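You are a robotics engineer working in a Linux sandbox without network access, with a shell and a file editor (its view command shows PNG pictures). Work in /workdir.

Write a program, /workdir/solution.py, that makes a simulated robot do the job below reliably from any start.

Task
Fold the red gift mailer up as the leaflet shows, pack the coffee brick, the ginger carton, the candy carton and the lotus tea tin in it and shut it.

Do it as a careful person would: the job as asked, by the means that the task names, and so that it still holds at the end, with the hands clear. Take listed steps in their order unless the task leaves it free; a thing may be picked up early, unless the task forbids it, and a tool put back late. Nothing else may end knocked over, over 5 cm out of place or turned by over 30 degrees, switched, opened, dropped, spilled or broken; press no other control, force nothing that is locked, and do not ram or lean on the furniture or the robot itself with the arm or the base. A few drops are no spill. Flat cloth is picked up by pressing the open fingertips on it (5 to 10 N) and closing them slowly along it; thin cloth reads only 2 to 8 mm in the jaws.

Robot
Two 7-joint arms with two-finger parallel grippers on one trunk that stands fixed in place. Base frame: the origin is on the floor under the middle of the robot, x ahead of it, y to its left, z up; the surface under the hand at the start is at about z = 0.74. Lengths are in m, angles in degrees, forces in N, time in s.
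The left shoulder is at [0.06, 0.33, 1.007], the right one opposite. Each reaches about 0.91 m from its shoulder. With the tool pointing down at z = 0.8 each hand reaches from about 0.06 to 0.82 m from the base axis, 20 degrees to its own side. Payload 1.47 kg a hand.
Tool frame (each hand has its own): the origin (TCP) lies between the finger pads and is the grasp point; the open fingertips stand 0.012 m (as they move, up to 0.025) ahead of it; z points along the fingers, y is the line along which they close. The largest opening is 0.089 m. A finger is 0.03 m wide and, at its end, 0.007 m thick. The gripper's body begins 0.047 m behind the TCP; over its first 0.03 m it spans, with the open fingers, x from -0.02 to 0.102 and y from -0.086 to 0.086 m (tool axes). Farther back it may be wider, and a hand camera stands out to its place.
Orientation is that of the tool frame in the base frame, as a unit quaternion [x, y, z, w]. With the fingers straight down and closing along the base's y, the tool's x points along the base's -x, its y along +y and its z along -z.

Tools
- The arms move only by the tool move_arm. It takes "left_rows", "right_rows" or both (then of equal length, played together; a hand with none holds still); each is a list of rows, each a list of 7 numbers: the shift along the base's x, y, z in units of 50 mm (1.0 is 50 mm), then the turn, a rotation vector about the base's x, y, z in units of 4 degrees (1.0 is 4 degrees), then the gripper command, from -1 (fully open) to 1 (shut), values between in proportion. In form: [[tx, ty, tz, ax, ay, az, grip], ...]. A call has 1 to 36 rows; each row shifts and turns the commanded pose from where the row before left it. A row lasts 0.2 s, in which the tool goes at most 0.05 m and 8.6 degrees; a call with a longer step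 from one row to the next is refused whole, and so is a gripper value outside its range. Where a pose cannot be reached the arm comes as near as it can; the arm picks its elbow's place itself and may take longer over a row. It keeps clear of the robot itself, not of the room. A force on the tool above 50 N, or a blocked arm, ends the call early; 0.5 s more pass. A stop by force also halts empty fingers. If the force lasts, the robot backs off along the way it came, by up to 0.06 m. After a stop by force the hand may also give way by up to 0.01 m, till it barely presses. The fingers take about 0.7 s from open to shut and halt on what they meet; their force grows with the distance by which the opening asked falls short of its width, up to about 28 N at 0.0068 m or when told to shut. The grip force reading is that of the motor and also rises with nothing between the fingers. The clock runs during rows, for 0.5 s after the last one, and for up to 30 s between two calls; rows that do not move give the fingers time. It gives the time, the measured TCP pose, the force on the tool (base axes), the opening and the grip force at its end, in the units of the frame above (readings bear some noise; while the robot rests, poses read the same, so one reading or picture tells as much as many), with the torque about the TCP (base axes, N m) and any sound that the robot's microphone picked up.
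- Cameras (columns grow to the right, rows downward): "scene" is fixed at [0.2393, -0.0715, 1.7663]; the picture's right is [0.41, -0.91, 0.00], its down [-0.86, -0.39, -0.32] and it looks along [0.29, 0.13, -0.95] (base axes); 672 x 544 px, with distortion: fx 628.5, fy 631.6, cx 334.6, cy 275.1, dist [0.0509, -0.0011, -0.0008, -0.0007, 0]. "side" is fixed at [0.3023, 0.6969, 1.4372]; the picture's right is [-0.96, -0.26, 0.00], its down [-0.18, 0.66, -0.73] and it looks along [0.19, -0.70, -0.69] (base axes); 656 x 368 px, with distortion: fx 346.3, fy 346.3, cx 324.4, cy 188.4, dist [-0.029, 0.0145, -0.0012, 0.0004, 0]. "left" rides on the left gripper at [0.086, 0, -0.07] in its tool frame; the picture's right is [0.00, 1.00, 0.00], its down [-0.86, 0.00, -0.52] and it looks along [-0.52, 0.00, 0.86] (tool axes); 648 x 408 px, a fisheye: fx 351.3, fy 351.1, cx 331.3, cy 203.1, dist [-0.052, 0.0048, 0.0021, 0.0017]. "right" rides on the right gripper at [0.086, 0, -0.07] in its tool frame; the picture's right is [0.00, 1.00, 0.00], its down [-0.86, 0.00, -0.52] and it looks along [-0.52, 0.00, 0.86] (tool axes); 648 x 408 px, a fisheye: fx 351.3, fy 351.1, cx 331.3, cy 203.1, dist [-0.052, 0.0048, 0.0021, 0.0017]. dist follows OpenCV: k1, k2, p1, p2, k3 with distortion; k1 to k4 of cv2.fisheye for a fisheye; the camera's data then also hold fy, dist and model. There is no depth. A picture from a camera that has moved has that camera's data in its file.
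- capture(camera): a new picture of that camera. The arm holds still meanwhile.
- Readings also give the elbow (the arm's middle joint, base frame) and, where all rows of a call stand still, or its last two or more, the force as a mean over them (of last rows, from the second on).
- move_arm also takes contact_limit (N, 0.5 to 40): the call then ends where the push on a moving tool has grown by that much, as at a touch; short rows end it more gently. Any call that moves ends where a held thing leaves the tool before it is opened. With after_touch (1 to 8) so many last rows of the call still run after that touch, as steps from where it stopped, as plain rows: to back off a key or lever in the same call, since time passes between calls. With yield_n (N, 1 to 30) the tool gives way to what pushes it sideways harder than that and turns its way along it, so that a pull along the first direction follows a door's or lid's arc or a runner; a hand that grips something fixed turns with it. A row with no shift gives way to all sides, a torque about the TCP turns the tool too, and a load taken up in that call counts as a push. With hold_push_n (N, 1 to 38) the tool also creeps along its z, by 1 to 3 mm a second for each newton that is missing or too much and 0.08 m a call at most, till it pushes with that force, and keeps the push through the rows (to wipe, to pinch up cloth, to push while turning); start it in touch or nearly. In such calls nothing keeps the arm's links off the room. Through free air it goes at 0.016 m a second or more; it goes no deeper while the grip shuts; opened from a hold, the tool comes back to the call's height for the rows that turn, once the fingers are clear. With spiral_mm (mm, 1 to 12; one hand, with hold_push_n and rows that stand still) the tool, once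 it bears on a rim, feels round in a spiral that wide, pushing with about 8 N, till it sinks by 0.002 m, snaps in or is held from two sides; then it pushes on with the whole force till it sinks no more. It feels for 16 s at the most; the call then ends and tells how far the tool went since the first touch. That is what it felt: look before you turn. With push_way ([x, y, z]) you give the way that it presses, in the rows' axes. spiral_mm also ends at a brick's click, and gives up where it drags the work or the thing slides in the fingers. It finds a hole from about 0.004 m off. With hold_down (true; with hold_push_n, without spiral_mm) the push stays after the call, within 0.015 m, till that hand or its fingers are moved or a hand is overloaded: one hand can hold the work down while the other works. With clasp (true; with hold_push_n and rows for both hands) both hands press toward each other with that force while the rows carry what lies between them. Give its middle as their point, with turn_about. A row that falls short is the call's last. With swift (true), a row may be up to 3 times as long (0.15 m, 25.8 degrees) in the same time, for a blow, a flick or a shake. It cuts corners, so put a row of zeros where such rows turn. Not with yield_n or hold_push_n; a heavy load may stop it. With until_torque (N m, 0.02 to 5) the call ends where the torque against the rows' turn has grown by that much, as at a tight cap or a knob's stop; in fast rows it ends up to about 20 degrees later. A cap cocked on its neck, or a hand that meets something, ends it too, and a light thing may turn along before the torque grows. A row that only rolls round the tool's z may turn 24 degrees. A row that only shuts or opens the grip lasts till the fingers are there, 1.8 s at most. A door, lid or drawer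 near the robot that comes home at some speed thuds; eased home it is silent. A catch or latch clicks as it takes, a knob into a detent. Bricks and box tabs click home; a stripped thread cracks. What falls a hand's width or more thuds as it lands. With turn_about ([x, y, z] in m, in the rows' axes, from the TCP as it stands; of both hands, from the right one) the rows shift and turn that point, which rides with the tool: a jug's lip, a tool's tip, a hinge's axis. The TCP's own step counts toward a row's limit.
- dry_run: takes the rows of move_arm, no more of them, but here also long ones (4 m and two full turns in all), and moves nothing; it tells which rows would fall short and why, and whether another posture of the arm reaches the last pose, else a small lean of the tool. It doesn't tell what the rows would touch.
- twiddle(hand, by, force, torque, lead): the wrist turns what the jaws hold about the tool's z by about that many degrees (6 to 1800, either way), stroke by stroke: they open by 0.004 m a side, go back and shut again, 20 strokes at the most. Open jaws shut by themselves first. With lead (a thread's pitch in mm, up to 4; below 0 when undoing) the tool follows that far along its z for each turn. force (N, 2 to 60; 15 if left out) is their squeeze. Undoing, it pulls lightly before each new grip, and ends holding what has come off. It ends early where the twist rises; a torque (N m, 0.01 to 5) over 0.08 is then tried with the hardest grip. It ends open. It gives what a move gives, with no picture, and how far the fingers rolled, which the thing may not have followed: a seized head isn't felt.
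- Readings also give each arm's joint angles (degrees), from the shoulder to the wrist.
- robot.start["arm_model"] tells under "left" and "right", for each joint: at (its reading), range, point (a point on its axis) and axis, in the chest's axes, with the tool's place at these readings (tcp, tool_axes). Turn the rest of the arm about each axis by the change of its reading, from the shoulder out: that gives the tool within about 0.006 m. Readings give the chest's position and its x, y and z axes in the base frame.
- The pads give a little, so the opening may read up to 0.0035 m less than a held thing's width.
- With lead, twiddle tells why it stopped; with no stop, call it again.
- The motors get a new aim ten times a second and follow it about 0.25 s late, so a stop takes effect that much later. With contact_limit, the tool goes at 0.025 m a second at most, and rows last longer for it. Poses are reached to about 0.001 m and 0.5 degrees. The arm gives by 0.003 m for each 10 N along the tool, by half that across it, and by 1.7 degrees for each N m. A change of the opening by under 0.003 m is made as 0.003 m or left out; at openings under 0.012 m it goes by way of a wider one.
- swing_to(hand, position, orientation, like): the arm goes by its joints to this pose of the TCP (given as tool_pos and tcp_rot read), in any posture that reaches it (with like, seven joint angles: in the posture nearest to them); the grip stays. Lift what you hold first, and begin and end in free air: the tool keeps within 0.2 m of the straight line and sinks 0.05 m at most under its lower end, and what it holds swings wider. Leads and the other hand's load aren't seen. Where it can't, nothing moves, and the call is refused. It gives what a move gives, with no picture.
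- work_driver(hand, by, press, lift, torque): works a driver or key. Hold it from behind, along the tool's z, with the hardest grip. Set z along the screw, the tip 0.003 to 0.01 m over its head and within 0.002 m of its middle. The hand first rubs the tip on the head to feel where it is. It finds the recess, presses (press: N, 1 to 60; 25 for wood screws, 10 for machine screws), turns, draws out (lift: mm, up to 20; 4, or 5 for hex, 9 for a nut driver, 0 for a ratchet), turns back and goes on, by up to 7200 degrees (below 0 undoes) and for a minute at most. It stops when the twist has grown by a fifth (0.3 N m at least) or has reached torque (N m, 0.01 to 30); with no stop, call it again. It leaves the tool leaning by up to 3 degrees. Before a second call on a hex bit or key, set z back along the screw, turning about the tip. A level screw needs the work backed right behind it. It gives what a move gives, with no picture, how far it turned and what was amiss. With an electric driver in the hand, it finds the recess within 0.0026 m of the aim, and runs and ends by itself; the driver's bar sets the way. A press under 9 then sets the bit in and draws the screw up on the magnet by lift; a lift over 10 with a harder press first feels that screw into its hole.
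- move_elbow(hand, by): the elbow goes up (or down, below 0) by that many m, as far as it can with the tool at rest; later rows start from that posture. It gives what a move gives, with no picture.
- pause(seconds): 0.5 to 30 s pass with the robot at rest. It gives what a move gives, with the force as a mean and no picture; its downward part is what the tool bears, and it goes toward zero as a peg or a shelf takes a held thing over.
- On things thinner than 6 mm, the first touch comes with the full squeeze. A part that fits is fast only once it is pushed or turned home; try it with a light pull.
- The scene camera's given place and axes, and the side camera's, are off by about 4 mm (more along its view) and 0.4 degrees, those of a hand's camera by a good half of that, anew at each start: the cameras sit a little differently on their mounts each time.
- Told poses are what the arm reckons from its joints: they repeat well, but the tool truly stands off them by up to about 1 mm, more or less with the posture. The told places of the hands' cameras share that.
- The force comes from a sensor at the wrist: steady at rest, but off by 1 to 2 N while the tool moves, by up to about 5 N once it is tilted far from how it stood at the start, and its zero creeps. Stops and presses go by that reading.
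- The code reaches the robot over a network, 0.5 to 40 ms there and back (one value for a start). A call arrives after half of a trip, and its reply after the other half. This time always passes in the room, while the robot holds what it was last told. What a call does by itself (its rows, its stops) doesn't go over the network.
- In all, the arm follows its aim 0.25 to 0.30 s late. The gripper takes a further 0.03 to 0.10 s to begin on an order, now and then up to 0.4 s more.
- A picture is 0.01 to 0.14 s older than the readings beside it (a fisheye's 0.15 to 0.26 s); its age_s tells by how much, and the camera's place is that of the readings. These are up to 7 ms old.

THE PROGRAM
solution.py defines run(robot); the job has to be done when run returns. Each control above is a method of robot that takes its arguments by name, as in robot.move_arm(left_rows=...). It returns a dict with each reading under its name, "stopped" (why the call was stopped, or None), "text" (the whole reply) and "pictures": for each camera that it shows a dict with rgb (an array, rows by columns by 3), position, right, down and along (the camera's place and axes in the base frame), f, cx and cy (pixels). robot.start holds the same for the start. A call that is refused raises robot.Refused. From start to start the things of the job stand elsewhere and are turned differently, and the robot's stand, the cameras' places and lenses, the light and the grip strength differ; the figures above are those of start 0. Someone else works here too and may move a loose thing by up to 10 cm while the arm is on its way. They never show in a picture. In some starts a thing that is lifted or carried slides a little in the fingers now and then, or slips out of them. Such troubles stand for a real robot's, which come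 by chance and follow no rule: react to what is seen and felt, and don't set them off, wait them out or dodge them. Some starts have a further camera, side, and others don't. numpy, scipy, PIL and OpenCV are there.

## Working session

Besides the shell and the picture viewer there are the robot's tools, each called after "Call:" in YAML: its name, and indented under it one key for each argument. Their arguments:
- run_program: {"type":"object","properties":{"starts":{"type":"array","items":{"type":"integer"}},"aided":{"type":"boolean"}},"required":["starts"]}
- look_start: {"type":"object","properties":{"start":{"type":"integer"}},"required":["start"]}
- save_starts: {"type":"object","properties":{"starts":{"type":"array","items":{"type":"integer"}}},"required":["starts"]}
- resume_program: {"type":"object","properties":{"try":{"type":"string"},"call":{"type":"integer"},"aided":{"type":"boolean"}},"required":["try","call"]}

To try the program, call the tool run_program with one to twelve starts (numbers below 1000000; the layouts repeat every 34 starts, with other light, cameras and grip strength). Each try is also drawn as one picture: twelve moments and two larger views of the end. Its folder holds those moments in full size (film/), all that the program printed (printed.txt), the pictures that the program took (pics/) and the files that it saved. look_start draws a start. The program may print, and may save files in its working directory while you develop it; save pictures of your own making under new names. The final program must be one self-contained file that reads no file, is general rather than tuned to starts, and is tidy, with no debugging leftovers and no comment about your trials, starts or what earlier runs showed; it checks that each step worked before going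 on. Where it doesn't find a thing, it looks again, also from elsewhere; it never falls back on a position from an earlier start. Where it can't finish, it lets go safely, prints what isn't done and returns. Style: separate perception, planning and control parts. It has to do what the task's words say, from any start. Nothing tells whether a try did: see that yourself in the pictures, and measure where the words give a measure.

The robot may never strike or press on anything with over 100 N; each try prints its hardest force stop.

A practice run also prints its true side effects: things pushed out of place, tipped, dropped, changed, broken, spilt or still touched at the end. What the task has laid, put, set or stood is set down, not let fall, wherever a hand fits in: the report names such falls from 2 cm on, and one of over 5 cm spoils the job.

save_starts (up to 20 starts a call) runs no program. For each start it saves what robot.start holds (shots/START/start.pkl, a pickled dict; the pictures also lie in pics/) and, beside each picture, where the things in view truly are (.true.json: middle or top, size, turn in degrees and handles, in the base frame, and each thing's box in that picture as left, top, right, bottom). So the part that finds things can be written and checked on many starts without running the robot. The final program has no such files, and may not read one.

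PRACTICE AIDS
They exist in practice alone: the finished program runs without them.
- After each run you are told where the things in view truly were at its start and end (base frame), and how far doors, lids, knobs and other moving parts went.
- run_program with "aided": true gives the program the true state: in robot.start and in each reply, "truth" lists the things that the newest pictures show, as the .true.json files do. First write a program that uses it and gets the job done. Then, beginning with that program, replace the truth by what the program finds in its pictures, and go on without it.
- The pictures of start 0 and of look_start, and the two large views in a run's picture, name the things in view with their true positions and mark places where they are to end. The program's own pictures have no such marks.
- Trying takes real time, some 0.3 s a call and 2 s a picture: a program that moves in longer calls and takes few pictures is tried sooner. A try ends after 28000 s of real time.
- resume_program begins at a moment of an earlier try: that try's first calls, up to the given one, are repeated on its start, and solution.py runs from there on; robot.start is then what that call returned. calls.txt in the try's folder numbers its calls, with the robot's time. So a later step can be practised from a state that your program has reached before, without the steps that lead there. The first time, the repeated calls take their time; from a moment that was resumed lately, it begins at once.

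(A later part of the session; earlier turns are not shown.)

Call:
run_program:
  starts: [60,61,46,62,54,63,37,55,3,21]
  aided: true

```text
start 60: the program ran to its end; ended at 639 s after 569 calls; force stops 1, the hardest at 63 N; side effects: none; picture: runs/065_start60/film.png
truly, at the start (base frame, m): red gift mailer middle [0.474, -0.003, 0.741], turned -99.0 degrees; coffee brick middle [0.633, 0.233, 0.753], turned 140.0 degrees; red gift mailer inside top [0.478, -0.004, 0.743], turned -99.0 degrees; ginger carton middle [0.449, 0.36, 0.752], turned -1.0 degrees; candy carton middle [0.482, -0.33, 0.751], turned 157.0 degrees; lotus tea tin middle [0.461, -0.424, 0.753], turned 109.0 degrees; red gift mailer left front ear middle [0.407, 0.136, 0.741], turned to -0.0 degrees (shut 90.0, open 0.0); red gift mailer left wall top middle [0.5, 0.16, 0.741], turned to 0.0 degrees (shut 90.0, open 0.0); red gift mailer left outer wall middle [0.495, 0.128, 0.741], turned to -0.0 degrees (shut 90.0, open 0.0); red gift mailer left inner wall middle [0.506, 0.192, 0.741], turned to 0.0 degrees (shut 90.0, open 0.0); red gift mailer left back ear middle [0.582, 0.107, 0.741], turned to 0.0 degrees (shut 90.0, open 0.0); red gift mailer front wall middle [0.385, 0.011, 0.741], turned to 0.0 degrees (shut 90.0, open 0.0); red gift mailer right inner wall middle [0.442, -0.199, 0.741], turned to 0.0 degrees (shut 90.0, open 0.0); red gift mailer right wall top middle [0.447, -0.167, 0.741], turned to 0.0 degrees (shut 90.0, open 0.0); red gift mailer right outer wall middle [0.453, -0.135, 0.741], turned to -0.0 degrees (shut 90.0, open 0.0); red gift mailer right front ear middle [0.366, -0.114, 0.741], turned to -0.0 degrees (shut 90.0, open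 0.0)
truly, at the end (base frame, m): red gift mailer middle [0.489, -0.006, 0.741], turned -89.0 degrees; coffee brick middle [0.59, 0.305, 0.753], turned 90.0 degrees; red gift mailer inside top [0.493, -0.006, 0.743], turned -89.0 degrees; ginger carton middle [0.39, 0.345, 0.752], turned 90.0 degrees; candy carton middle [0.391, -0.32, 0.751], turned 90.0 degrees; lotus tea tin middle [0.461, -0.424, 0.753], turned 109.0 degrees; red gift mailer tuck flap middle [0.576, -0.006, 0.942], turned to -0.0 degrees (shut 90.0, open 0.0); red gift mailer right lid wing middle [0.561, -0.12, 0.86], turned to 0.8 degrees (shut 90.0, open 0.0); red gift mailer left lid wing middle [0.559, 0.108, 0.86], turned to 0.1 degrees (shut 90.0, open 0.0); red gift mailer lid middle [0.56, -0.006, 0.859], turned to -10.2 degrees (shut 90.0, open 0.0); red gift mailer right wall top middle [0.49, -0.107, 0.801], turned to 87.4 degrees (shut 90.0, open 0.0); red gift mailer left inner wall middle [0.488, 0.132, 0.791], turned to 39.8 degrees (shut 90.0, open 0.0); red gift mailer right inner wall middle [0.49, -0.103, 0.772], turned to 91.9 degrees (shut 90.0, open 0.0); red gift mailer right outer wall middle [0.49, -0.11, 0.771], turned to 89.5 degrees (shut 90.0, open 0.0); red gift mailer left front ear middle [0.455, 0.094, 0.769], turned to 88.0 degrees (shut 90.0, open 0.0); red gift mailer right back ear middle [0.523, -0.106, 0.77], turned to 89.5 degrees (shut 90.0, open 0.0)
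truly, parts that move: red gift mailer left front ear turns from 90 (shut) to 0 (open) degrees: -0 at the start, -6.7 to 157.1 on the way, 88 at the end; red gift mailer left wall top turns from 90 (shut) to 0 (open) degrees: 0 at the start, 0 to 121.2 on the way, 77.1 at the end; red gift mailer left outer wall turns from 90 (shut) to 0 (open) degrees: -0 at the start, -3.9 to 89.8 on the way, 23.3 at the end; red gift mailer left inner wall turns from 90 (shut) to 0 (open) degrees: 0 at the start, 0 to 106.3 on the way, 39.8 at the end; red gift mailer left back ear turns from 90 (shut) to 0 (open) degrees: 0 at the start, -1.1 to 153.2 on the way, 86.9 at the end; red gift mailer front wall turns from 90 (shut) to 0 (open) degrees: 0 at the start, 0 to 139.4 on the way, 90.7 at the end; red gift mailer right inner wall turns from 90 (shut) to 0 (open) degrees: 0 at the start, 0 to 108.5 on the way, 91.9 at the end; red gift mailer right wall top turns from 90 (shut) to 0 (open) degrees: 0 at the start, 0 to 98.3 on the way, 87.4 at the end
NOT DONE fold the left side wall

start 61: the program ran to its end; ended at 637 s after 534 calls; force stops 0; side effects: none; picture: runs/065_start61/film.png
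truly, at the start (base frame, m): red gift mailer middle [0.532, -0.109, 0.741], turned -69.0 degrees; coffee brick middle [0.603, 0.157, 0.753], turned -71.0 degrees; red gift mailer inside top [0.536, -0.107, 0.743], turned -69.0 degrees; ginger carton middle [0.557, 0.268, 0.752], turned 12.0 degrees; candy carton middle [0.729, -0.528, 0.751], turned 137.0 degrees; lotus tea tin middle [0.559, -0.421, 0.753], turned 124.0 degrees; red gift mailer right front ear middle [0.495, -0.259, 0.741], turned to -0.0 degrees (shut 90.0, open 0.0); red gift mailer right inner wall middle [0.604, -0.293, 0.741], turned to 0.0 degrees (shut 90.0, open 0.0); red gift mailer right wall top middle [0.592, -0.263, 0.741], turned to 0.0 degrees (shut 90.0, open 0.0); red gift mailer right outer wall middle [0.58, -0.233, 0.741], turned to -0.0 degrees (shut 90.0, open 0.0); red gift mailer left inner wall middle [0.461, 0.076, 0.741], turned to 0.0 degrees (shut 90.0, open 0.0); red gift mailer front wall middle [0.449, -0.141, 0.741], turned to 0.0 degrees (shut 90.0, open 0.0); red gift mailer left wall top middle [0.473, 0.046, 0.741], turned to 0.0 degrees (shut 90.0, open 0.0); red gift mailer left front ear middle [0.404, -0.022, 0.741], turned to -0.0 degrees (shut 90.0, open 0.0); red gift mailer left outer wall middle [0.485, 0.016, 0.741], turned to -0.0 degrees (shut 90.0, open 0.0); red gift mailer right back ear middle [0.661, -0.195, 0.741], turned to 0.0 degrees (shut 90.0, open 0.0)
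truly, at the end (base frame, m): red gift mailer right wall top middle [0.535, -0.097, 0.8], turned to 91.2 degrees (shut 90.0, open 0.0); red gift mailer left wall top middle [0.538, 0.104, 0.8], turned to 92.6 degrees (shut 90.0, open 0.0); red gift mailer right outer wall middle [0.535, -0.1, 0.771], turned to 89.5 degrees (shut 90.0, open 0.0); red gift mailer left outer wall middle [0.538, 0.107, 0.771], turned to 89.5 degrees (shut 90.0, open 0.0); red gift mailer right lid wing middle [0.535, -0.089, 0.776], turned to 88.9 degrees (shut 90.0, open 0.0); red gift mailer right inner wall middle [0.535, -0.093, 0.771], turned to 88.1 degrees (shut 90.0, open 0.0); red gift mailer left inner wall middle [0.538, 0.1, 0.771], turned to 86.7 degrees (shut 90.0, open 0.0); red gift mailer lid middle [0.537, 0.003, 0.798], turned to 91.0 degrees (shut 90.0, open 0.0); red gift mailer front wall middle [0.476, 0.004, 0.771], turned to 89.2 degrees (shut 90.0, open 0.0); red gift mailer back wall middle [0.597, 0.003, 0.771], turned to 91.2 degrees (shut 90.0, open 0.0)
truly, parts that move: red gift mailer right front ear turns from 90 (shut) to 0 (open) degrees: -0 at the start, -31 to 157.8 on the way, 89.5 at the end; red gift mailer right inner wall turns from 90 (shut) to 0 (open) degrees: 0 at the start, 0 to 107.8 on the way, 88.1 at the end; red gift mailer right wall top turns from 90 (shut) to 0 (open) degrees: 0 at the start, 0 to 95.1 on the way, 91.2 at the end; red gift mailer right outer wall turns from 90 (shut) to 0 (open) degrees: -0 at the start, -0 to 90.5 on the way, 89.5 at the end; red gift mailer left inner wall turns from 90 (shut) to 0 (open) degrees: 0 at the start, 0 to 109.6 on the way, 86.7 at the end; red gift mailer front wall turns from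 90 (shut) to 0 (open) degrees: 0 at the start, 0 to 139 on the way, 89.2 at the end; red gift mailer left wall top turns from 90 (shut) to 0 (open) degrees: 0 at the start, 0 to 98.1 on the way, 92.6 at the end; red gift mailer left front ear turns from 90 (shut) to 0 (open) degrees: -0 at the start, -6.5 to 157 on the way, 89.5 at the end
done

start 46: the program ran to its end; ended at 700 s after 593 calls; force stops 0; side effects: none; picture: runs/065_start46/film.png
truly, at the start (base frame, m): red gift mailer middle [0.46, -0.071, 0.741], turned -56.0 degrees; coffee brick middle [0.492, 0.305, 0.753], turned -157.0 degrees; red gift mailer inside top [0.463, -0.069, 0.743], turned -56.0 degrees; ginger carton middle [0.364, 0.209, 0.752], turned -158.0 degrees; candy carton middle [0.297, -0.385, 0.751], turned -113.0 degrees; lotus tea tin middle [0.499, -0.377, 0.753], turned 34.0 degrees; red gift mailer right inner wall middle [0.569, -0.236, 0.741], turned to 0.0 degrees (shut 90.0, open 0.0); red gift mailer right wall top middle [0.551, -0.209, 0.741], turned to 0.0 degrees (shut 90.0, open 0.0); red gift mailer right outer wall middle [0.533, -0.182, 0.741], turned to -0.0 degrees (shut 90.0, open 0.0); red gift mailer right front ear middle [0.456, -0.226, 0.741], turned to -0.0 degrees (shut 90.0, open 0.0); red gift mailer left back ear middle [0.463, 0.083, 0.741], turned to 0.0 degrees (shut 90.0, open 0.0); red gift mailer left lid wing middle [0.546, 0.123, 0.741], turned to 0.0 degrees (shut 90.0, open 0.0); red gift mailer right back ear middle [0.604, -0.128, 0.741], turned to 0.0 degrees (shut 90.0, open 0.0); red gift mailer left wall top middle [0.368, 0.067, 0.741], turned to 0.0 degrees (shut 90.0, open 0.0); red gift mailer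 left outer wall middle [0.386, 0.039, 0.741], turned to -0.0 degrees (shut 90.0, open 0.0); red gift mailer left inner wall middle [0.35, 0.094, 0.741], turned to 0.0 degrees (shut 90.0, open 0.0)
truly, at the end (base frame, m): red gift mailer right wall top middle [0.536, -0.1, 0.8], turned to 91.6 degrees (shut 90.0, open 0.0); red gift mailer left wall top middle [0.537, 0.1, 0.8], turned to 92.8 degrees (shut 90.0, open 0.0); red gift mailer right outer wall middle [0.536, -0.104, 0.771], turned to 89.5 degrees (shut 90.0, open 0.0); red gift mailer left outer wall middle [0.537, 0.103, 0.771], turned to 89.5 degrees (shut 90.0, open 0.0); red gift mailer right lid wing middle [0.536, -0.093, 0.776], turned to 88.9 degrees (shut 90.0, open 0.0); red gift mailer right inner wall middle [0.536, -0.097, 0.771], turned to 87.7 degrees (shut 90.0, open 0.0); red gift mailer left inner wall middle [0.537, 0.096, 0.771], turned to 86.5 degrees (shut 90.0, open 0.0); red gift mailer lid middle [0.537, 0.0, 0.798], turned to 91.1 degrees (shut 90.0, open 0.0); red gift mailer front wall middle [0.475, 0.0, 0.771], turned to 89.3 degrees (shut 90.0, open 0.0); red gift mailer tuck flap middle [0.478, 0.0, 0.77], turned to 88.4 degrees (shut 90.0, open 0.0); red gift mailer back wall middle [0.596, 0.0, 0.771], turned to 91.1 degrees (shut 90.0, open 0.0)
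truly, parts that move: red gift mailer right inner wall turns from 90 (shut) to 0 (open) degrees: 0 at the start, 0 to 106 on the way, 87.7 at the end; red gift mailer right wall top turns from 90 (shut) to 0 (open) degrees: 0 at the start, 0 to 98.2 on the way, 91.6 at the end; red gift mailer right outer wall turns from 90 (shut) to 0 (open) degrees: -0 at the start, -0 to 90.5 on the way, 89.5 at the end; red gift mailer right front ear turns from 90 (shut) to 0 (open) degrees: -0 at the start, -28 to 156.9 on the way, 89.5 at the end; red gift mailer left back ear turns from 90 (shut) to 0 (open) degrees: 0 at the start, -0.9 to 155.6 on the way, 89.5 at the end; red gift mailer left lid wing turns from 90 (shut) to 0 (open) degrees: 0 at the start, -0.5 to 92.3 on the way, 88.9 at the end; red gift mailer right back ear turns from 90 (shut) to 0 (open) degrees: 0 at the start, -6.1 to 151.2 on the way, 89.5 at the end; red gift mailer left wall top turns from 90 (shut) to 0 (open) degrees: 0 at the start, 0 to 98.3 on the way, 92.8 at the end
done

start 62: the program ran to its end; ended at 689 s after 649 calls; force stops 1, the hardest at 67 N; side effects: none; picture: runs/065_start62/film.png
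truly, at the start (base frame, m): red gift mailer middle [0.552, 0.091, 0.741], turned -86.0 degrees; coffee brick middle [0.502, 0.396, 0.753], turned 123.0 degrees; red gift mailer inside top [0.556, 0.091, 0.743], turned -86.0 degrees; ginger carton middle [0.7, 0.356, 0.752], turned 31.0 degrees; candy carton middle [0.494, -0.384, 0.751], turned 148.0 degrees; lotus tea tin middle [0.726, -0.164, 0.753], turned -67.0 degrees; red gift mailer right front ear middle [0.473, -0.042, 0.741], turned to -0.0 degrees (shut 90.0, open 0.0); red gift mailer right wall top middle [0.565, -0.074, 0.741], turned to 0.0 degrees (shut 90.0, open 0.0); red gift mailer right inner wall middle [0.567, -0.107, 0.741], turned to 0.0 degrees (shut 90.0, open 0.0); red gift mailer right outer wall middle [0.562, -0.042, 0.741], turned to -0.0 degrees (shut 90.0, open 0.0); red gift mailer left front ear middle [0.454, 0.21, 0.741], turned to -0.0 degrees (shut 90.0, open 0.0); red gift mailer front wall middle [0.462, 0.084, 0.741], turned to 0.0 degrees (shut 90.0, open 0.0); red gift mailer right back ear middle [0.65, -0.029, 0.741], turned to 0.0 degrees (shut 90.0, open 0.0); red gift mailer left wall top middle [0.539, 0.256, 0.741], turned to 0.0 degrees (shut 90.0, open 0.0); red gift mailer left outer wall middle [0.542, 0.224, 0.741], turned to -0.0 degrees (shut 90.0, open 0.0); red gift mailer left inner wall middle [0.537, 0.288, 0.741], turned to 0.0 degrees (shut 90.0, open 0.0)
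truly, at the end (base frame, m): red gift mailer middle [0.487, 0.074, 0.741], turned -88.0 degrees; coffee brick middle [0.5, 0.419, 0.753], turned 90.0 degrees; red gift mailer inside top [0.491, 0.074, 0.743], turned -88.0 degrees; ginger carton middle [0.7, 0.356, 0.752], turned 31.0 degrees; candy carton middle [0.495, -0.42, 0.751], turned 90.0 degrees; lotus tea tin middle [0.643, -0.305, 0.753], turned 172.0 degrees; red gift mailer tuck flap middle [0.617, 0.08, 0.931], turned to -0.0 degrees (shut 90.0, open 0.0); red gift mailer left lid wing middle [0.579, 0.192, 0.854], turned to 0.1 degrees (shut 90.0, open 0.0); red gift mailer right lid wing middle [0.589, -0.036, 0.854], turned to 0.6 degrees (shut 90.0, open 0.0); red gift mailer lid middle [0.584, 0.078, 0.853], turned to -10.0 degrees (shut 90.0, open 0.0); red gift mailer right inner wall middle [0.493, -0.067, 0.793], turned to 64.0 degrees (shut 90.0, open 0.0); red gift mailer left back ear middle [0.523, 0.177, 0.775], turned to 86.7 degrees (shut 90.0, open 0.0); red gift mailer right front ear middle [0.453, -0.03, 0.774], turned to 85.1 degrees (shut 90.0, open 0.0); red gift mailer left front ear middle [0.444, 0.172, 0.774], turned to 89.9 degrees (shut 90.0, open 0.0); red gift mailer right back ear middle [0.532, -0.026, 0.775], turned to 86.6 degrees (shut 90.0, open 0.0); red gift mailer right wall top middle [0.494, -0.085, 0.768], turned to 44.4 degrees (shut 90.0, open 0.0)
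truly, parts that move: red gift mailer right front ear turns from 90 (shut) to 0 (open) degrees: -0 at the start, -28.6 to 156.5 on the way, 85.1 at the end; red gift mailer right wall top turns from 90 (shut) to 0 (open) degrees: 0 at the start, 0 to 84 on the way, 44.4 at the end; red gift mailer right inner wall turns from 90 (shut) to 0 (open) degrees: 0 at the start, 0 to 109.3 on the way, 64 at the end; red gift mailer right outer wall turns from 90 (shut) to 0 (open) degrees: -0 at the start, -0.1 to 89.9 on the way, 26.6 at the end; red gift mailer left front ear turns from 90 (shut) to 0 (open) degrees: -0 at the start, -6.8 to 158.2 on the way, 89.9 at the end; red gift mailer front wall turns from 90 (shut) to 0 (open) degrees: 0 at the start, 0 to 139.5 on the way, 80.7 at the end; red gift mailer right back ear turns from 90 (shut) to 0 (open) degrees: 0 at the start, -5.8 to 152.5 on the way, 86.6 at the end; red gift mailer left wall top turns from 90 (shut) to 0 (open) degrees: 0 at the start, 0 to 0.5 on the way, 0.5 at the end
NOT DONE fold the right side wall

start 54: the program ran to its end; ended at 835 s after 712 calls; force stops 0; side effects: none; picture: runs/065_start54/film.png
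truly, at the start (base frame, m): red gift mailer middle [0.536, 0.018, 0.741], turned -114.0 degrees; coffee brick middle [0.492, 0.373, 0.753], turned -122.0 degrees; red gift mailer inside top [0.54, 0.016, 0.743], turned -114.0 degrees; ginger carton middle [0.718, 0.335, 0.752], turned 178.0 degrees; candy carton middle [0.541, -0.317, 0.751], turned -49.0 degrees; lotus tea tin middle [0.709, -0.232, 0.753], turned 146.0 degrees; red gift mailer right wall top middle [0.469, -0.134, 0.741], turned to 0.0 degrees (shut 90.0, open 0.0); red gift mailer right outer wall middle [0.482, -0.104, 0.741], turned to -0.0 degrees (shut 90.0, open 0.0); red gift mailer right inner wall middle [0.456, -0.163, 0.741], turned to 0.0 degrees (shut 90.0, open 0.0); red gift mailer left front ear middle [0.507, 0.17, 0.741], turned to -0.0 degrees (shut 90.0, open 0.0); red gift mailer right front ear middle [0.404, -0.062, 0.741], turned to -0.0 degrees (shut 90.0, open 0.0); red gift mailer front wall middle [0.454, 0.054, 0.741], turned to 0.0 degrees (shut 90.0, open 0.0); red gift mailer right back ear middle [0.566, -0.134, 0.741], turned to 0.0 degrees (shut 90.0, open 0.0); red gift mailer left outer wall middle [0.59, 0.139, 0.741], turned to -0.0 degrees (shut 90.0, open 0.0); red gift mailer left wall top middle [0.604, 0.169, 0.741], turned to 0.0 degrees (shut 90.0, open 0.0); red gift mailer left inner wall middle [0.617, 0.199, 0.741], turned to 0.0 degrees (shut 90.0, open 0.0)
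truly, at the end (base frame, m): red gift mailer left wall top middle [0.542, 0.1, 0.801], turned to 89.5 degrees (shut 90.0, open 0.0); red gift mailer right wall top middle [0.539, -0.101, 0.801], turned to 88.7 degrees (shut 90.0, open 0.0); red gift mailer left outer wall middle [0.542, 0.103, 0.771], turned to 89.5 degrees (shut 90.0, open 0.0); red gift mailer right outer wall middle [0.539, -0.104, 0.771], turned to 89.5 degrees (shut 90.0, open 0.0); red gift mailer right lid wing middle [0.539, -0.093, 0.776], turned to 88.9 degrees (shut 90.0, open 0.0); red gift mailer left inner wall middle [0.542, 0.096, 0.772], turned to 89.8 degrees (shut 90.0, open 0.0); red gift mailer right inner wall middle [0.539, -0.097, 0.772], turned to 90.6 degrees (shut 90.0, open 0.0); red gift mailer lid middle [0.541, -0.001, 0.798], turned to 91.2 degrees (shut 90.0, open 0.0); red gift mailer front wall middle [0.479, 0.0, 0.771], turned to 89.3 degrees (shut 90.0, open 0.0); red gift mailer tuck flap middle [0.482, 0.0, 0.77], turned to 88.4 degrees (shut 90.0, open 0.0); red gift mailer back wall middle [0.6, -0.001, 0.771], turned to 91.1 degrees (shut 90.0, open 0.0)
truly, parts that move: red gift mailer right wall top turns from 90 (shut) to 0 (open) degrees: 0 at the start, 0 to 98 on the way, 88.7 at the end; red gift mailer right outer wall turns from 90 (shut) to 0 (open) degrees: -0 at the start, -0 to 90.5 on the way, 89.5 at the end; red gift mailer right inner wall turns from 90 (shut) to 0 (open) degrees: 0 at the start, 0 to 105.8 on the way, 90.6 at the end; red gift mailer left front ear turns from 90 (shut) to 0 (open) degrees: -0 at the start, -6.7 to 158.5 on the way, 89.5 at the end; red gift mailer right front ear turns from 90 (shut) to 0 (open) degrees: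 -0 at the start, -32.9 to 157.3 on the way, 89.5 at the end; red gift mailer front wall turns from 90 (shut) to 0 (open) degrees: 0 at the start, 0 to 139.4 on the way, 89.3 at the end; red gift mailer right back ear turns from 90 (shut) to 0 (open) degrees: 0 at the start, -5.7 to 150.8 on the way, 89.5 at the end; red gift mailer left outer wall turns from 90 (shut) to 0 (open) degrees: -0 at the start, -0.4 to 90.5 on the way, 89.5 at the end
done

start 63: the program ran to its end; ended at 735 s after 678 calls; force stops 0; side effects: none; picture: runs/065_start63/film.png
truly, at the start (base frame, m): red gift mailer middle [0.443, 0.064, 0.741], turned -89.0 degrees; coffee brick middle [0.425, 0.443, 0.753], turned -164.0 degrees; red gift mailer inside top [0.447, 0.064, 0.743], turned -89.0 degrees; ginger carton middle [0.574, 0.295, 0.752], turned -59.0 degrees; candy carton middle [0.548, -0.379, 0.751], turned -20.0 degrees; lotus tea tin middle [0.685, -0.245, 0.753], turned -127.0 degrees; red gift mailer left inner wall middle [0.44, 0.262, 0.741], turned to 0.0 degrees (shut 90.0, open 0.0); red gift mailer left back ear middle [0.53, 0.192, 0.741], turned to 0.0 degrees (shut 90.0, open 0.0); red gift mailer left wall top middle [0.44, 0.23, 0.741], turned to 0.0 degrees (shut 90.0, open 0.0); red gift mailer left lid wing middle [0.621, 0.18, 0.741], turned to 0.0 degrees (shut 90.0, open 0.0); red gift mailer left outer wall middle [0.441, 0.197, 0.741], turned to -0.0 degrees (shut 90.0, open 0.0); red gift mailer right lid wing middle [0.624, -0.047, 0.741], turned to 0.0 degrees (shut 90.0, open 0.0); red gift mailer right back ear middle [0.534, -0.062, 0.741], turned to 0.0 degrees (shut 90.0, open 0.0); red gift mailer right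 inner wall middle [0.446, -0.134, 0.741], turned to 0.0 degrees (shut 90.0, open 0.0); red gift mailer right wall top middle [0.445, -0.102, 0.741], turned to 0.0 degrees (shut 90.0, open 0.0); red gift mailer right outer wall middle [0.445, -0.069, 0.741], turned to -0.0 degrees (shut 90.0, open 0.0)
truly, at the end (base frame, m): red gift mailer middle [0.49, 0.007, 0.741], turned -89.0 degrees; coffee brick middle [0.425, 0.443, 0.753], turned -164.0 degrees; red gift mailer inside top [0.494, 0.007, 0.743], turned -89.0 degrees; ginger carton middle [0.573, 0.304, 0.752], turned -90.0 degrees; candy carton middle [0.57, -0.378, 0.751], turned -89.0 degrees; lotus tea tin middle [0.664, -0.305, 0.753], turned 114.0 degrees; red gift mailer tuck flap middle [0.579, 0.008, 0.942], turned to -0.0 degrees (shut 90.0, open 0.0); red gift mailer right lid wing middle [0.565, -0.106, 0.86], turned to 1.3 degrees (shut 90.0, open 0.0); red gift mailer left lid wing middle [0.561, 0.122, 0.86], turned to 0.1 degrees (shut 90.0, open 0.0); red gift mailer lid middle [0.563, 0.008, 0.858], turned to -9.1 degrees (shut 90.0, open 0.0); red gift mailer left wall top middle [0.488, 0.107, 0.802], turned to 69.8 degrees (shut 90.0, open 0.0); red gift mailer right wall top middle [0.492, -0.094, 0.801], turned to 87.2 degrees (shut 90.0, open 0.0); red gift mailer left inner wall middle [0.488, 0.102, 0.774], turned to 106.8 degrees (shut 90.0, open 0.0); red gift mailer left outer wall middle [0.488, 0.11, 0.771], turned to 89.7 degrees (shut 90.0, open 0.0); red gift mailer right inner wall middle [0.492, -0.09, 0.772], turned to 92.1 degrees (shut 90.0, open 0.0); red gift mailer right outer wall middle [0.492, -0.097, 0.771], turned to 89.5 degrees (shut 90.0, open 0.0)
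truly, parts that move: red gift mailer left inner wall turns from 90 (shut) to 0 (open) degrees: 0 at the start, 0 to 108.7 on the way, 106.8 at the end; red gift mailer left back ear turns from 90 (shut) to 0 (open) degrees: 0 at the start, -1 to 153.5 on the way, 89.6 at the end; red gift mailer left wall top turns from 90 (shut) to 0 (open) degrees: 0 at the start, 0 to 98.1 on the way, 69.8 at the end; red gift mailer left lid wing turns from 90 (shut) to 0 (open) degrees: 0 at the start, 0 to 0.1 on the way, 0.1 at the end; red gift mailer left outer wall turns from 90 (shut) to 0 (open) degrees: -0 at the start, -0.4 to 90.5 on the way, 89.7 at the end; red gift mailer right lid wing turns from 90 (shut) to 0 (open) degrees: 0 at the start, -0.2 to 2.5 on the way, 1.3 at the end; red gift mailer right back ear turns from 90 (shut) to 0 (open) degrees: 0 at the start, -5 to 153.5 on the way, 89.5 at the end; red gift mailer right inner wall turns from 90 (shut) to 0 (open) degrees: 0 at the start, 0 to 105.8 on the way, 92.1 at the end
NOT DONE fold the left side wall

start 37: the program ran to its end; ended at 534 s after 448 calls; force stops 0; side effects: none; picture: runs/065_start37/film.png
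truly, at the start (base frame, m): red gift mailer middle [0.539, -0.19, 0.741], turned 129.0 degrees; coffee brick middle [0.421, 0.136, 0.753], turned 49.0 degrees; red gift mailer inside top [0.536, -0.192, 0.743], turned 129.0 degrees; ginger carton middle [0.53, 0.198, 0.752], turned 96.0 degrees; candy carton middle [0.464, -0.486, 0.751], turned 3.0 degrees; lotus tea tin middle [0.558, -0.473, 0.753], turned 152.0 degrees; red gift mailer right inner wall middle [0.415, -0.035, 0.741], turned to 0.0 degrees (shut 90.0, open 0.0); red gift mailer right wall top middle [0.436, -0.06, 0.741], turned to 0.0 degrees (shut 90.0, open 0.0); red gift mailer right front ear middle [0.529, -0.035, 0.741], turned to -0.0 degrees (shut 90.0, open 0.0); red gift mailer right outer wall middle [0.456, -0.086, 0.741], turned to -0.0 degrees (shut 90.0, open 0.0); red gift mailer tuck flap middle [0.334, -0.354, 0.741], turned to -0.0 degrees (shut 90.0, open 0.0); red gift mailer lid middle [0.4, -0.301, 0.741], turned to -0.0 degrees (shut 90.0, open 0.0); red gift mailer right back ear middle [0.391, -0.146, 0.741], turned to 0.0 degrees (shut 90.0, open 0.0); red gift mailer left lid wing middle [0.47, -0.391, 0.741], turned to 0.0 degrees (shut 90.0, open 0.0); red gift mailer front wall middle [0.609, -0.134, 0.741], turned to 0.0 degrees (shut 90.0, open 0.0); red gift mailer back wall middle [0.469, -0.246, 0.741], turned to -0.0 degrees (shut 90.0, open 0.0)
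truly, at the end (base frame, m): red gift mailer middle [0.495, -0.006, 0.741], turned -91.0 degrees; coffee brick middle [0.39, 0.305, 0.753], turned 90.0 degrees; red gift mailer inside top [0.499, -0.007, 0.743], turned -91.0 degrees; ginger carton middle [0.58, 0.305, 0.752], turned 90.0 degrees; candy carton middle [0.464, -0.486, 0.751], turned 3.0 degrees; lotus tea tin middle [0.558, -0.473, 0.753], turned 152.0 degrees; red gift mailer tuck flap middle [0.602, -0.008, 0.938], turned to 0.0 degrees (shut 90.0, open 0.0); red gift mailer right lid wing middle [0.577, -0.122, 0.858], turned to 0.2 degrees (shut 90.0, open 0.0); red gift mailer lid middle [0.579, -0.008, 0.857], turned to -9.1 degrees (shut 90.0, open 0.0); red gift mailer right wall top middle [0.493, -0.107, 0.802], turned to 69.5 degrees (shut 90.0, open 0.0); red gift mailer right back ear middle [0.53, -0.107, 0.773], turned to 89.5 degrees (shut 90.0, open 0.0); red gift mailer right inner wall middle [0.493, -0.103, 0.774], turned to 109.2 degrees (shut 90.0, open 0.0); red gift mailer right outer wall middle [0.493, -0.11, 0.771], turned to 89.8 degrees (shut 90.0, open 0.0); red gift mailer right front ear middle [0.457, -0.106, 0.772], turned to 89.6 degrees (shut 90.0, open 0.0); red gift mailer back wall middle [0.559, -0.007, 0.771], turned to 83.1 degrees (shut 90.0, open 0.0); red gift mailer left lid wing middle [0.581, 0.106, 0.858], turned to 0.1 degrees (shut 90.0, open 0.0)
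truly, parts that move: red gift mailer right inner wall turns from 90 (shut) to 0 (open) degrees: 0 at the start, 0 to 110.3 on the way, 109.2 at the end; red gift mailer right wall top turns from 90 (shut) to 0 (open) degrees: 0 at the start, 0 to 97.2 on the way, 69.5 at the end; red gift mailer right front ear turns from 90 (shut) to 0 (open) degrees: -0 at the start, -28.4 to 155.1 on the way, 89.6 at the end; red gift mailer right outer wall turns from 90 (shut) to 0 (open) degrees: -0 at the start, -0 to 90.5 on the way, 89.8 at the end; red gift mailer tuck flap turns from 90 (shut) to 0 (open) degrees: -0 at the start, -0 to -0 on the way, 0 at the end; red gift mailer lid turns from 90 (shut) to 0 (open) degrees: -0 at the start, -27.1 to 17.8 on the way, -9.1 at the end; red gift mailer right back ear turns from 90 (shut) to 0 (open) degrees: 0 at the start, -3.7 to 151.7 on the way, 89.5 at the end; red gift mailer left lid wing turns from 90 (shut) to 0 (open) degrees: 0 at the start, 0 to 0.1 on the way, 0.1 at the end
NOT DONE fold the right side wall

start 55: the program ran to its end; ended at 680 s after 567 calls; force stops 0; side effects: none; picture: runs/065_start55/film.png
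truly, at the start (base frame, m): red gift mailer middle [0.407, -0.114, 0.741], turned -84.0 degrees; coffee brick middle [0.576, 0.189, 0.753], turned -169.0 degrees; red gift mailer inside top [0.411, -0.114, 0.743], turned -84.0 degrees; ginger carton middle [0.682, 0.158, 0.752], turned -165.0 degrees; candy carton middle [0.494, -0.417, 0.751], turned 68.0 degrees; lotus tea tin middle [0.721, -0.353, 0.753], turned -41.0 degrees; red gift mailer right inner wall middle [0.427, -0.311, 0.741], turned to 0.0 degrees (shut 90.0, open 0.0); red gift mailer right wall top middle [0.424, -0.279, 0.741], turned to 0.0 degrees (shut 90.0, open 0.0); red gift mailer right outer wall middle [0.42, -0.247, 0.741], turned to -0.0 degrees (shut 90.0, open 0.0); red gift mailer right back ear middle [0.508, -0.231, 0.741], turned to 0.0 degrees (shut 90.0, open 0.0); red gift mailer right front ear middle [0.331, -0.249, 0.741], turned to -0.0 degrees (shut 90.0, open 0.0); red gift mailer right lid wing middle [0.597, -0.209, 0.741], turned to 0.0 degrees (shut 90.0, open 0.0); red gift mailer back wall middle [0.496, -0.105, 0.741], turned to -0.0 degrees (shut 90.0, open 0.0); red gift mailer front wall middle [0.317, -0.123, 0.741], turned to 0.0 degrees (shut 90.0, open 0.0); red gift mailer lid middle [0.584, -0.096, 0.741], turned to -0.0 degrees (shut 90.0, open 0.0)
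truly, at the end (base frame, m): red gift mailer right wall top middle [0.533, -0.096, 0.8], turned to 90.7 degrees (shut 90.0, open 0.0); red gift mailer left wall top middle [0.536, 0.104, 0.8], turned to 92.8 degrees (shut 90.0, open 0.0); red gift mailer right outer wall middle [0.533, -0.099, 0.771], turned to 89.5 degrees (shut 90.0, open 0.0); red gift mailer left outer wall middle [0.536, 0.108, 0.771], turned to 89.5 degrees (shut 90.0, open 0.0); red gift mailer right lid wing middle [0.533, -0.088, 0.776], turned to 88.9 degrees (shut 90.0, open 0.0); red gift mailer left lid wing middle [0.536, 0.097, 0.776], turned to 88.9 degrees (shut 90.0, open 0.0); red gift mailer right inner wall middle [0.533, -0.092, 0.771], turned to 88.6 degrees (shut 90.0, open 0.0); red gift mailer left inner wall middle [0.536, 0.101, 0.771], turned to 86.5 degrees (shut 90.0, open 0.0); red gift mailer lid middle [0.535, 0.004, 0.798], turned to 91.0 degrees (shut 90.0, open 0.0); red gift mailer front wall middle [0.474, 0.005, 0.771], turned to 89.1 degrees (shut 90.0, open 0.0); red gift mailer tuck flap middle [0.477, 0.005, 0.77], turned to 88.6 degrees (shut 90.0, open 0.0); red gift mailer back wall middle [0.594, 0.003, 0.771], turned to 91.3 degrees (shut 90.0, open 0.0)
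truly, parts that move: red gift mailer right inner wall turns from 90 (shut) to 0 (open) degrees: 0 at the start, 0 to 107 on the way, 88.6 at the end; red gift mailer right wall top turns from 90 (shut) to 0 (open) degrees: 0 at the start, 0 to 95.7 on the way, 90.7 at the end; red gift mailer right outer wall turns from 90 (shut) to 0 (open) degrees: -0 at the start, -0 to 90.5 on the way, 89.5 at the end; red gift mailer right back ear turns from 90 (shut) to 0 (open) degrees: 0 at the start, -3.2 to 151.8 on the way, 89.5 at the end; red gift mailer right front ear turns from 90 (shut) to 0 (open) degrees: -0 at the start, -30.6 to 155.8 on the way, 89.5 at the end; red gift mailer right lid wing turns from 90 (shut) to 0 (open) degrees: 0 at the start, -0.2 to 91.8 on the way, 88.9 at the end; red gift mailer back wall turns from 90 (shut) to 0 (open) degrees: -0 at the start, -0.7 to 105.6 on the way, 91.3 at the end; red gift mailer front wall turns from 90 (shut) to 0 (open) degrees: 0 at the start, 0 to 139.6 on the way, 89.1 at the end
done

start 3: the program ran to its end; ended at 866 s after 778 calls; force stops 0; side effects: none; picture: runs/065_start3/film.png
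truly, at the start (base frame, m): red gift mailer middle [0.539, -0.19, 0.741], turned 129.0 degrees; coffee brick middle [0.421, 0.136, 0.753], turned 49.0 degrees; red gift mailer inside top [0.536, -0.192, 0.743], turned 129.0 degrees; ginger carton middle [0.53, 0.198, 0.752], turned 96.0 degrees; candy carton middle [0.464, -0.486, 0.751], turned 3.0 degrees; lotus tea tin middle [0.558, -0.474, 0.753], turned 152.0 degrees; red gift mailer left lid wing middle [0.47, -0.391, 0.741], turned to 0.0 degrees (shut 90.0, open 0.0); red gift mailer left back ear middle [0.549, -0.344, 0.741], turned to 0.0 degrees (shut 90.0, open 0.0); red gift mailer lid middle [0.4, -0.301, 0.741], turned to -0.0 degrees (shut 90.0, open 0.0); red gift mailer back wall middle [0.469, -0.246, 0.741], turned to -0.0 degrees (shut 90.0, open 0.0); red gift mailer tuck flap middle [0.334, -0.354, 0.741], turned to -0.0 degrees (shut 90.0, open 0.0); red gift mailer left outer wall middle [0.622, -0.294, 0.741], turned to -0.0 degrees (shut 90.0, open 0.0); red gift mailer right inner wall middle [0.415, -0.035, 0.741], turned to 0.0 degrees (shut 90.0, open 0.0); red gift mailer left wall top middle [0.643, -0.319, 0.741], turned to 0.0 degrees (shut 90.0, open 0.0); red gift mailer right front ear middle [0.529, -0.036, 0.741], turned to -0.0 degrees (shut 90.0, open 0.0); red gift mailer right wall top middle [0.435, -0.06, 0.741], turned to 0.0 degrees (shut 90.0, open 0.0)
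truly, at the end (base frame, m): red gift mailer right wall top middle [0.532, -0.103, 0.801], turned to 89.9 degrees (shut 90.0, open 0.0); red gift mailer left wall top middle [0.535, 0.097, 0.8], turned to 92.6 degrees (shut 90.0, open 0.0); red gift mailer right outer wall middle [0.532, -0.106, 0.771], turned to 89.5 degrees (shut 90.0, open 0.0); red gift mailer left outer wall middle [0.535, 0.101, 0.771], turned to 89.5 degrees (shut 90.0, open 0.0); red gift mailer right lid wing middle [0.532, -0.095, 0.776], turned to 88.9 degrees (shut 90.0, open 0.0); red gift mailer right inner wall middle [0.532, -0.099, 0.771], turned to 89.4 degrees (shut 90.0, open 0.0); red gift mailer left inner wall middle [0.535, 0.094, 0.771], turned to 86.7 degrees (shut 90.0, open 0.0); red gift mailer lid middle [0.534, -0.003, 0.798], turned to 91.2 degrees (shut 90.0, open 0.0); red gift mailer front wall middle [0.473, -0.002, 0.771], turned to 89.3 degrees (shut 90.0, open 0.0); red gift mailer tuck flap middle [0.476, -0.002, 0.77], turned to 88.3 degrees (shut 90.0, open 0.0); red gift mailer back wall middle [0.593, -0.004, 0.771], turned to 91.0 degrees (shut 90.0, open 0.0)
truly, parts that move: red gift mailer left lid wing turns from 90 (shut) to 0 (open) degrees: 0 at the start, -1.1 to 91.7 on the way, 88.9 at the end; red gift mailer left back ear turns from 90 (shut) to 0 (open) degrees: 0 at the start, -1 to 151.6 on the way, 89.5 at the end; red gift mailer lid turns from 90 (shut) to 0 (open) degrees: -0 at the start, -27.8 to 91.2 on the way, 91.2 at the end; red gift mailer back wall turns from 90 (shut) to 0 (open) degrees: -0 at the start, -0.6 to 104.3 on the way, 91 at the end; red gift mailer tuck flap turns from 90 (shut) to 0 (open) degrees: -0 at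 the start, -0.1 to 117.9 on the way, 88.3 at the end; red gift mailer left outer wall turns from 90 (shut) to 0 (open) degrees: -0 at the start, -0.5 to 90.5 on the way, 89.5 at the end; red gift mailer right inner wall turns from 90 (shut) to 0 (open) degrees: 0 at the start, 0 to 106.3 on the way, 89.4 at the end; red gift mailer left wall top turns from 90 (shut) to 0 (open) degrees: 0 at the start, 0 to 98.9 on the way, 92.6 at the end
done

start 21: the program ran to its end; ended at 773 s after 674 calls; force stops 0; side effects: lotus tea tin was let fall 3 cm into its place; picture: runs/065_start21/film.png
truly, at the start (base frame, m): red gift mailer middle [0.407, -0.114, 0.741], turned -84.0 degrees; coffee brick middle [0.576, 0.189, 0.753], turned -169.0 degrees; red gift mailer inside top [0.411, -0.114, 0.743], turned -84.0 degrees; ginger carton middle [0.682, 0.158, 0.752], turned -165.0 degrees; candy carton middle [0.494, -0.417, 0.751], turned 68.0 degrees; lotus tea tin middle [0.721, -0.353, 0.753], turned -41.0 degrees; red gift mailer right outer wall middle [0.42, -0.247, 0.741], turned to -0.0 degrees (shut 90.0, open 0.0); red gift mailer right wall top middle [0.424, -0.279, 0.741], turned to 0.0 degrees (shut 90.0, open 0.0); red gift mailer right front ear middle [0.331, -0.249, 0.741], turned to -0.0 degrees (shut 90.0, open 0.0); red gift mailer right inner wall middle [0.427, -0.311, 0.741], turned to 0.0 degrees (shut 90.0, open 0.0); red gift mailer right back ear middle [0.508, -0.231, 0.741], turned to 0.0 degrees (shut 90.0, open 0.0); red gift mailer front wall middle [0.317, -0.123, 0.741], turned to 0.0 degrees (shut 90.0, open 0.0); red gift mailer back wall middle [0.496, -0.105, 0.741], turned to -0.0 degrees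 (shut 90.0, open 0.0); red gift mailer right lid wing middle [0.597, -0.209, 0.741], turned to 0.0 degrees (shut 90.0, open 0.0); red gift mailer lid middle [0.584, -0.096, 0.741], turned to -0.0 degrees (shut 90.0, open 0.0); red gift mailer left front ear middle [0.306, 0.003, 0.741], turned to -0.0 degrees (shut 90.0, open 0.0)
truly, at the end (base frame, m): red gift mailer middle [0.537, 0.0, 0.741], turned -90.0 degrees; coffee brick middle [0.509, 0.034, 0.756], turned -90.0 degrees; red gift mailer inside top [0.541, 0.0, 0.743], turned -90.0 degrees; ginger carton middle [0.566, -0.039, 0.755], turned -90.0 degrees; candy carton middle [0.52, -0.05, 0.754], turned 90.0 degrees; lotus tea tin middle [0.62, -0.339, 0.765], turned -56.0 degrees; red gift mailer left lid wing middle [0.609, 0.114, 0.86], turned to 0.2 degrees (shut 90.0, open 0.0); red gift mailer right lid wing middle [0.609, -0.114, 0.86], turned to 1.1 degrees (shut 90.0, open 0.0); red gift mailer left wall top middle [0.536, 0.1, 0.8], turned to 92.7 degrees (shut 90.0, open 0.0); red gift mailer tuck flap middle [0.625, 0.0, 0.942], turned to -0.0 degrees (shut 90.0, open 0.0); red gift mailer left outer wall middle [0.536, 0.104, 0.771], turned to 89.5 degrees (shut 90.0, open 0.0); red gift mailer left front ear middle [0.502, 0.1, 0.77], turned to 89.5 degrees (shut 90.0, open 0.0); red gift mailer left inner wall middle [0.536, 0.097, 0.771], turned to 86.6 degrees (shut 90.0, open 0.0); red gift mailer left back ear middle [0.57, 0.1, 0.77], turned to 89.5 degrees (shut 90.0, open 0.0); red gift mailer lid middle [0.609, 0.0, 0.858], turned to -10.1 degrees (shut 90.0, open 0.0); red gift mailer right wall top middle [0.537, -0.1, 0.801], turned to 90.1 degrees (shut 90.0, open 0.0)
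truly, parts that move: red gift mailer right outer wall turns from 90 (shut) to 0 (open) degrees: -0 at the start, -0 to 90.5 on the way, 89.5 at the end; red gift mailer right wall top turns from 90 (shut) to 0 (open) degrees: 0 at the start, 0 to 97.8 on the way, 90.1 at the end; red gift mailer right front ear turns from 90 (shut) to 0 (open) degrees: -0 at the start, -29.6 to 158 on the way, 89.5 at the end; red gift mailer right inner wall turns from 90 (shut) to 0 (open) degrees: 0 at the start, 0 to 106.5 on the way, 89.2 at the end; red gift mailer right back ear turns from 90 (shut) to 0 (open) degrees: 0 at the start, -4.4 to 151.3 on the way, 89.5 at the end; red gift mailer front wall turns from 90 (shut) to 0 (open) degrees: 0 at the start, -0.1 to 139 on the way, 89.2 at the end; red gift mailer back wall turns from 90 (shut) to 0 (open) degrees: -0 at the start, -0.6 to 107.6 on the way, 89.2 at the end; red gift mailer right lid wing turns from 90 (shut) to 0 (open) degrees: 0 at the start, 0 to 1.2 on the way, 1.1 at the end
NOT DONE pack the lotus tea tin
```

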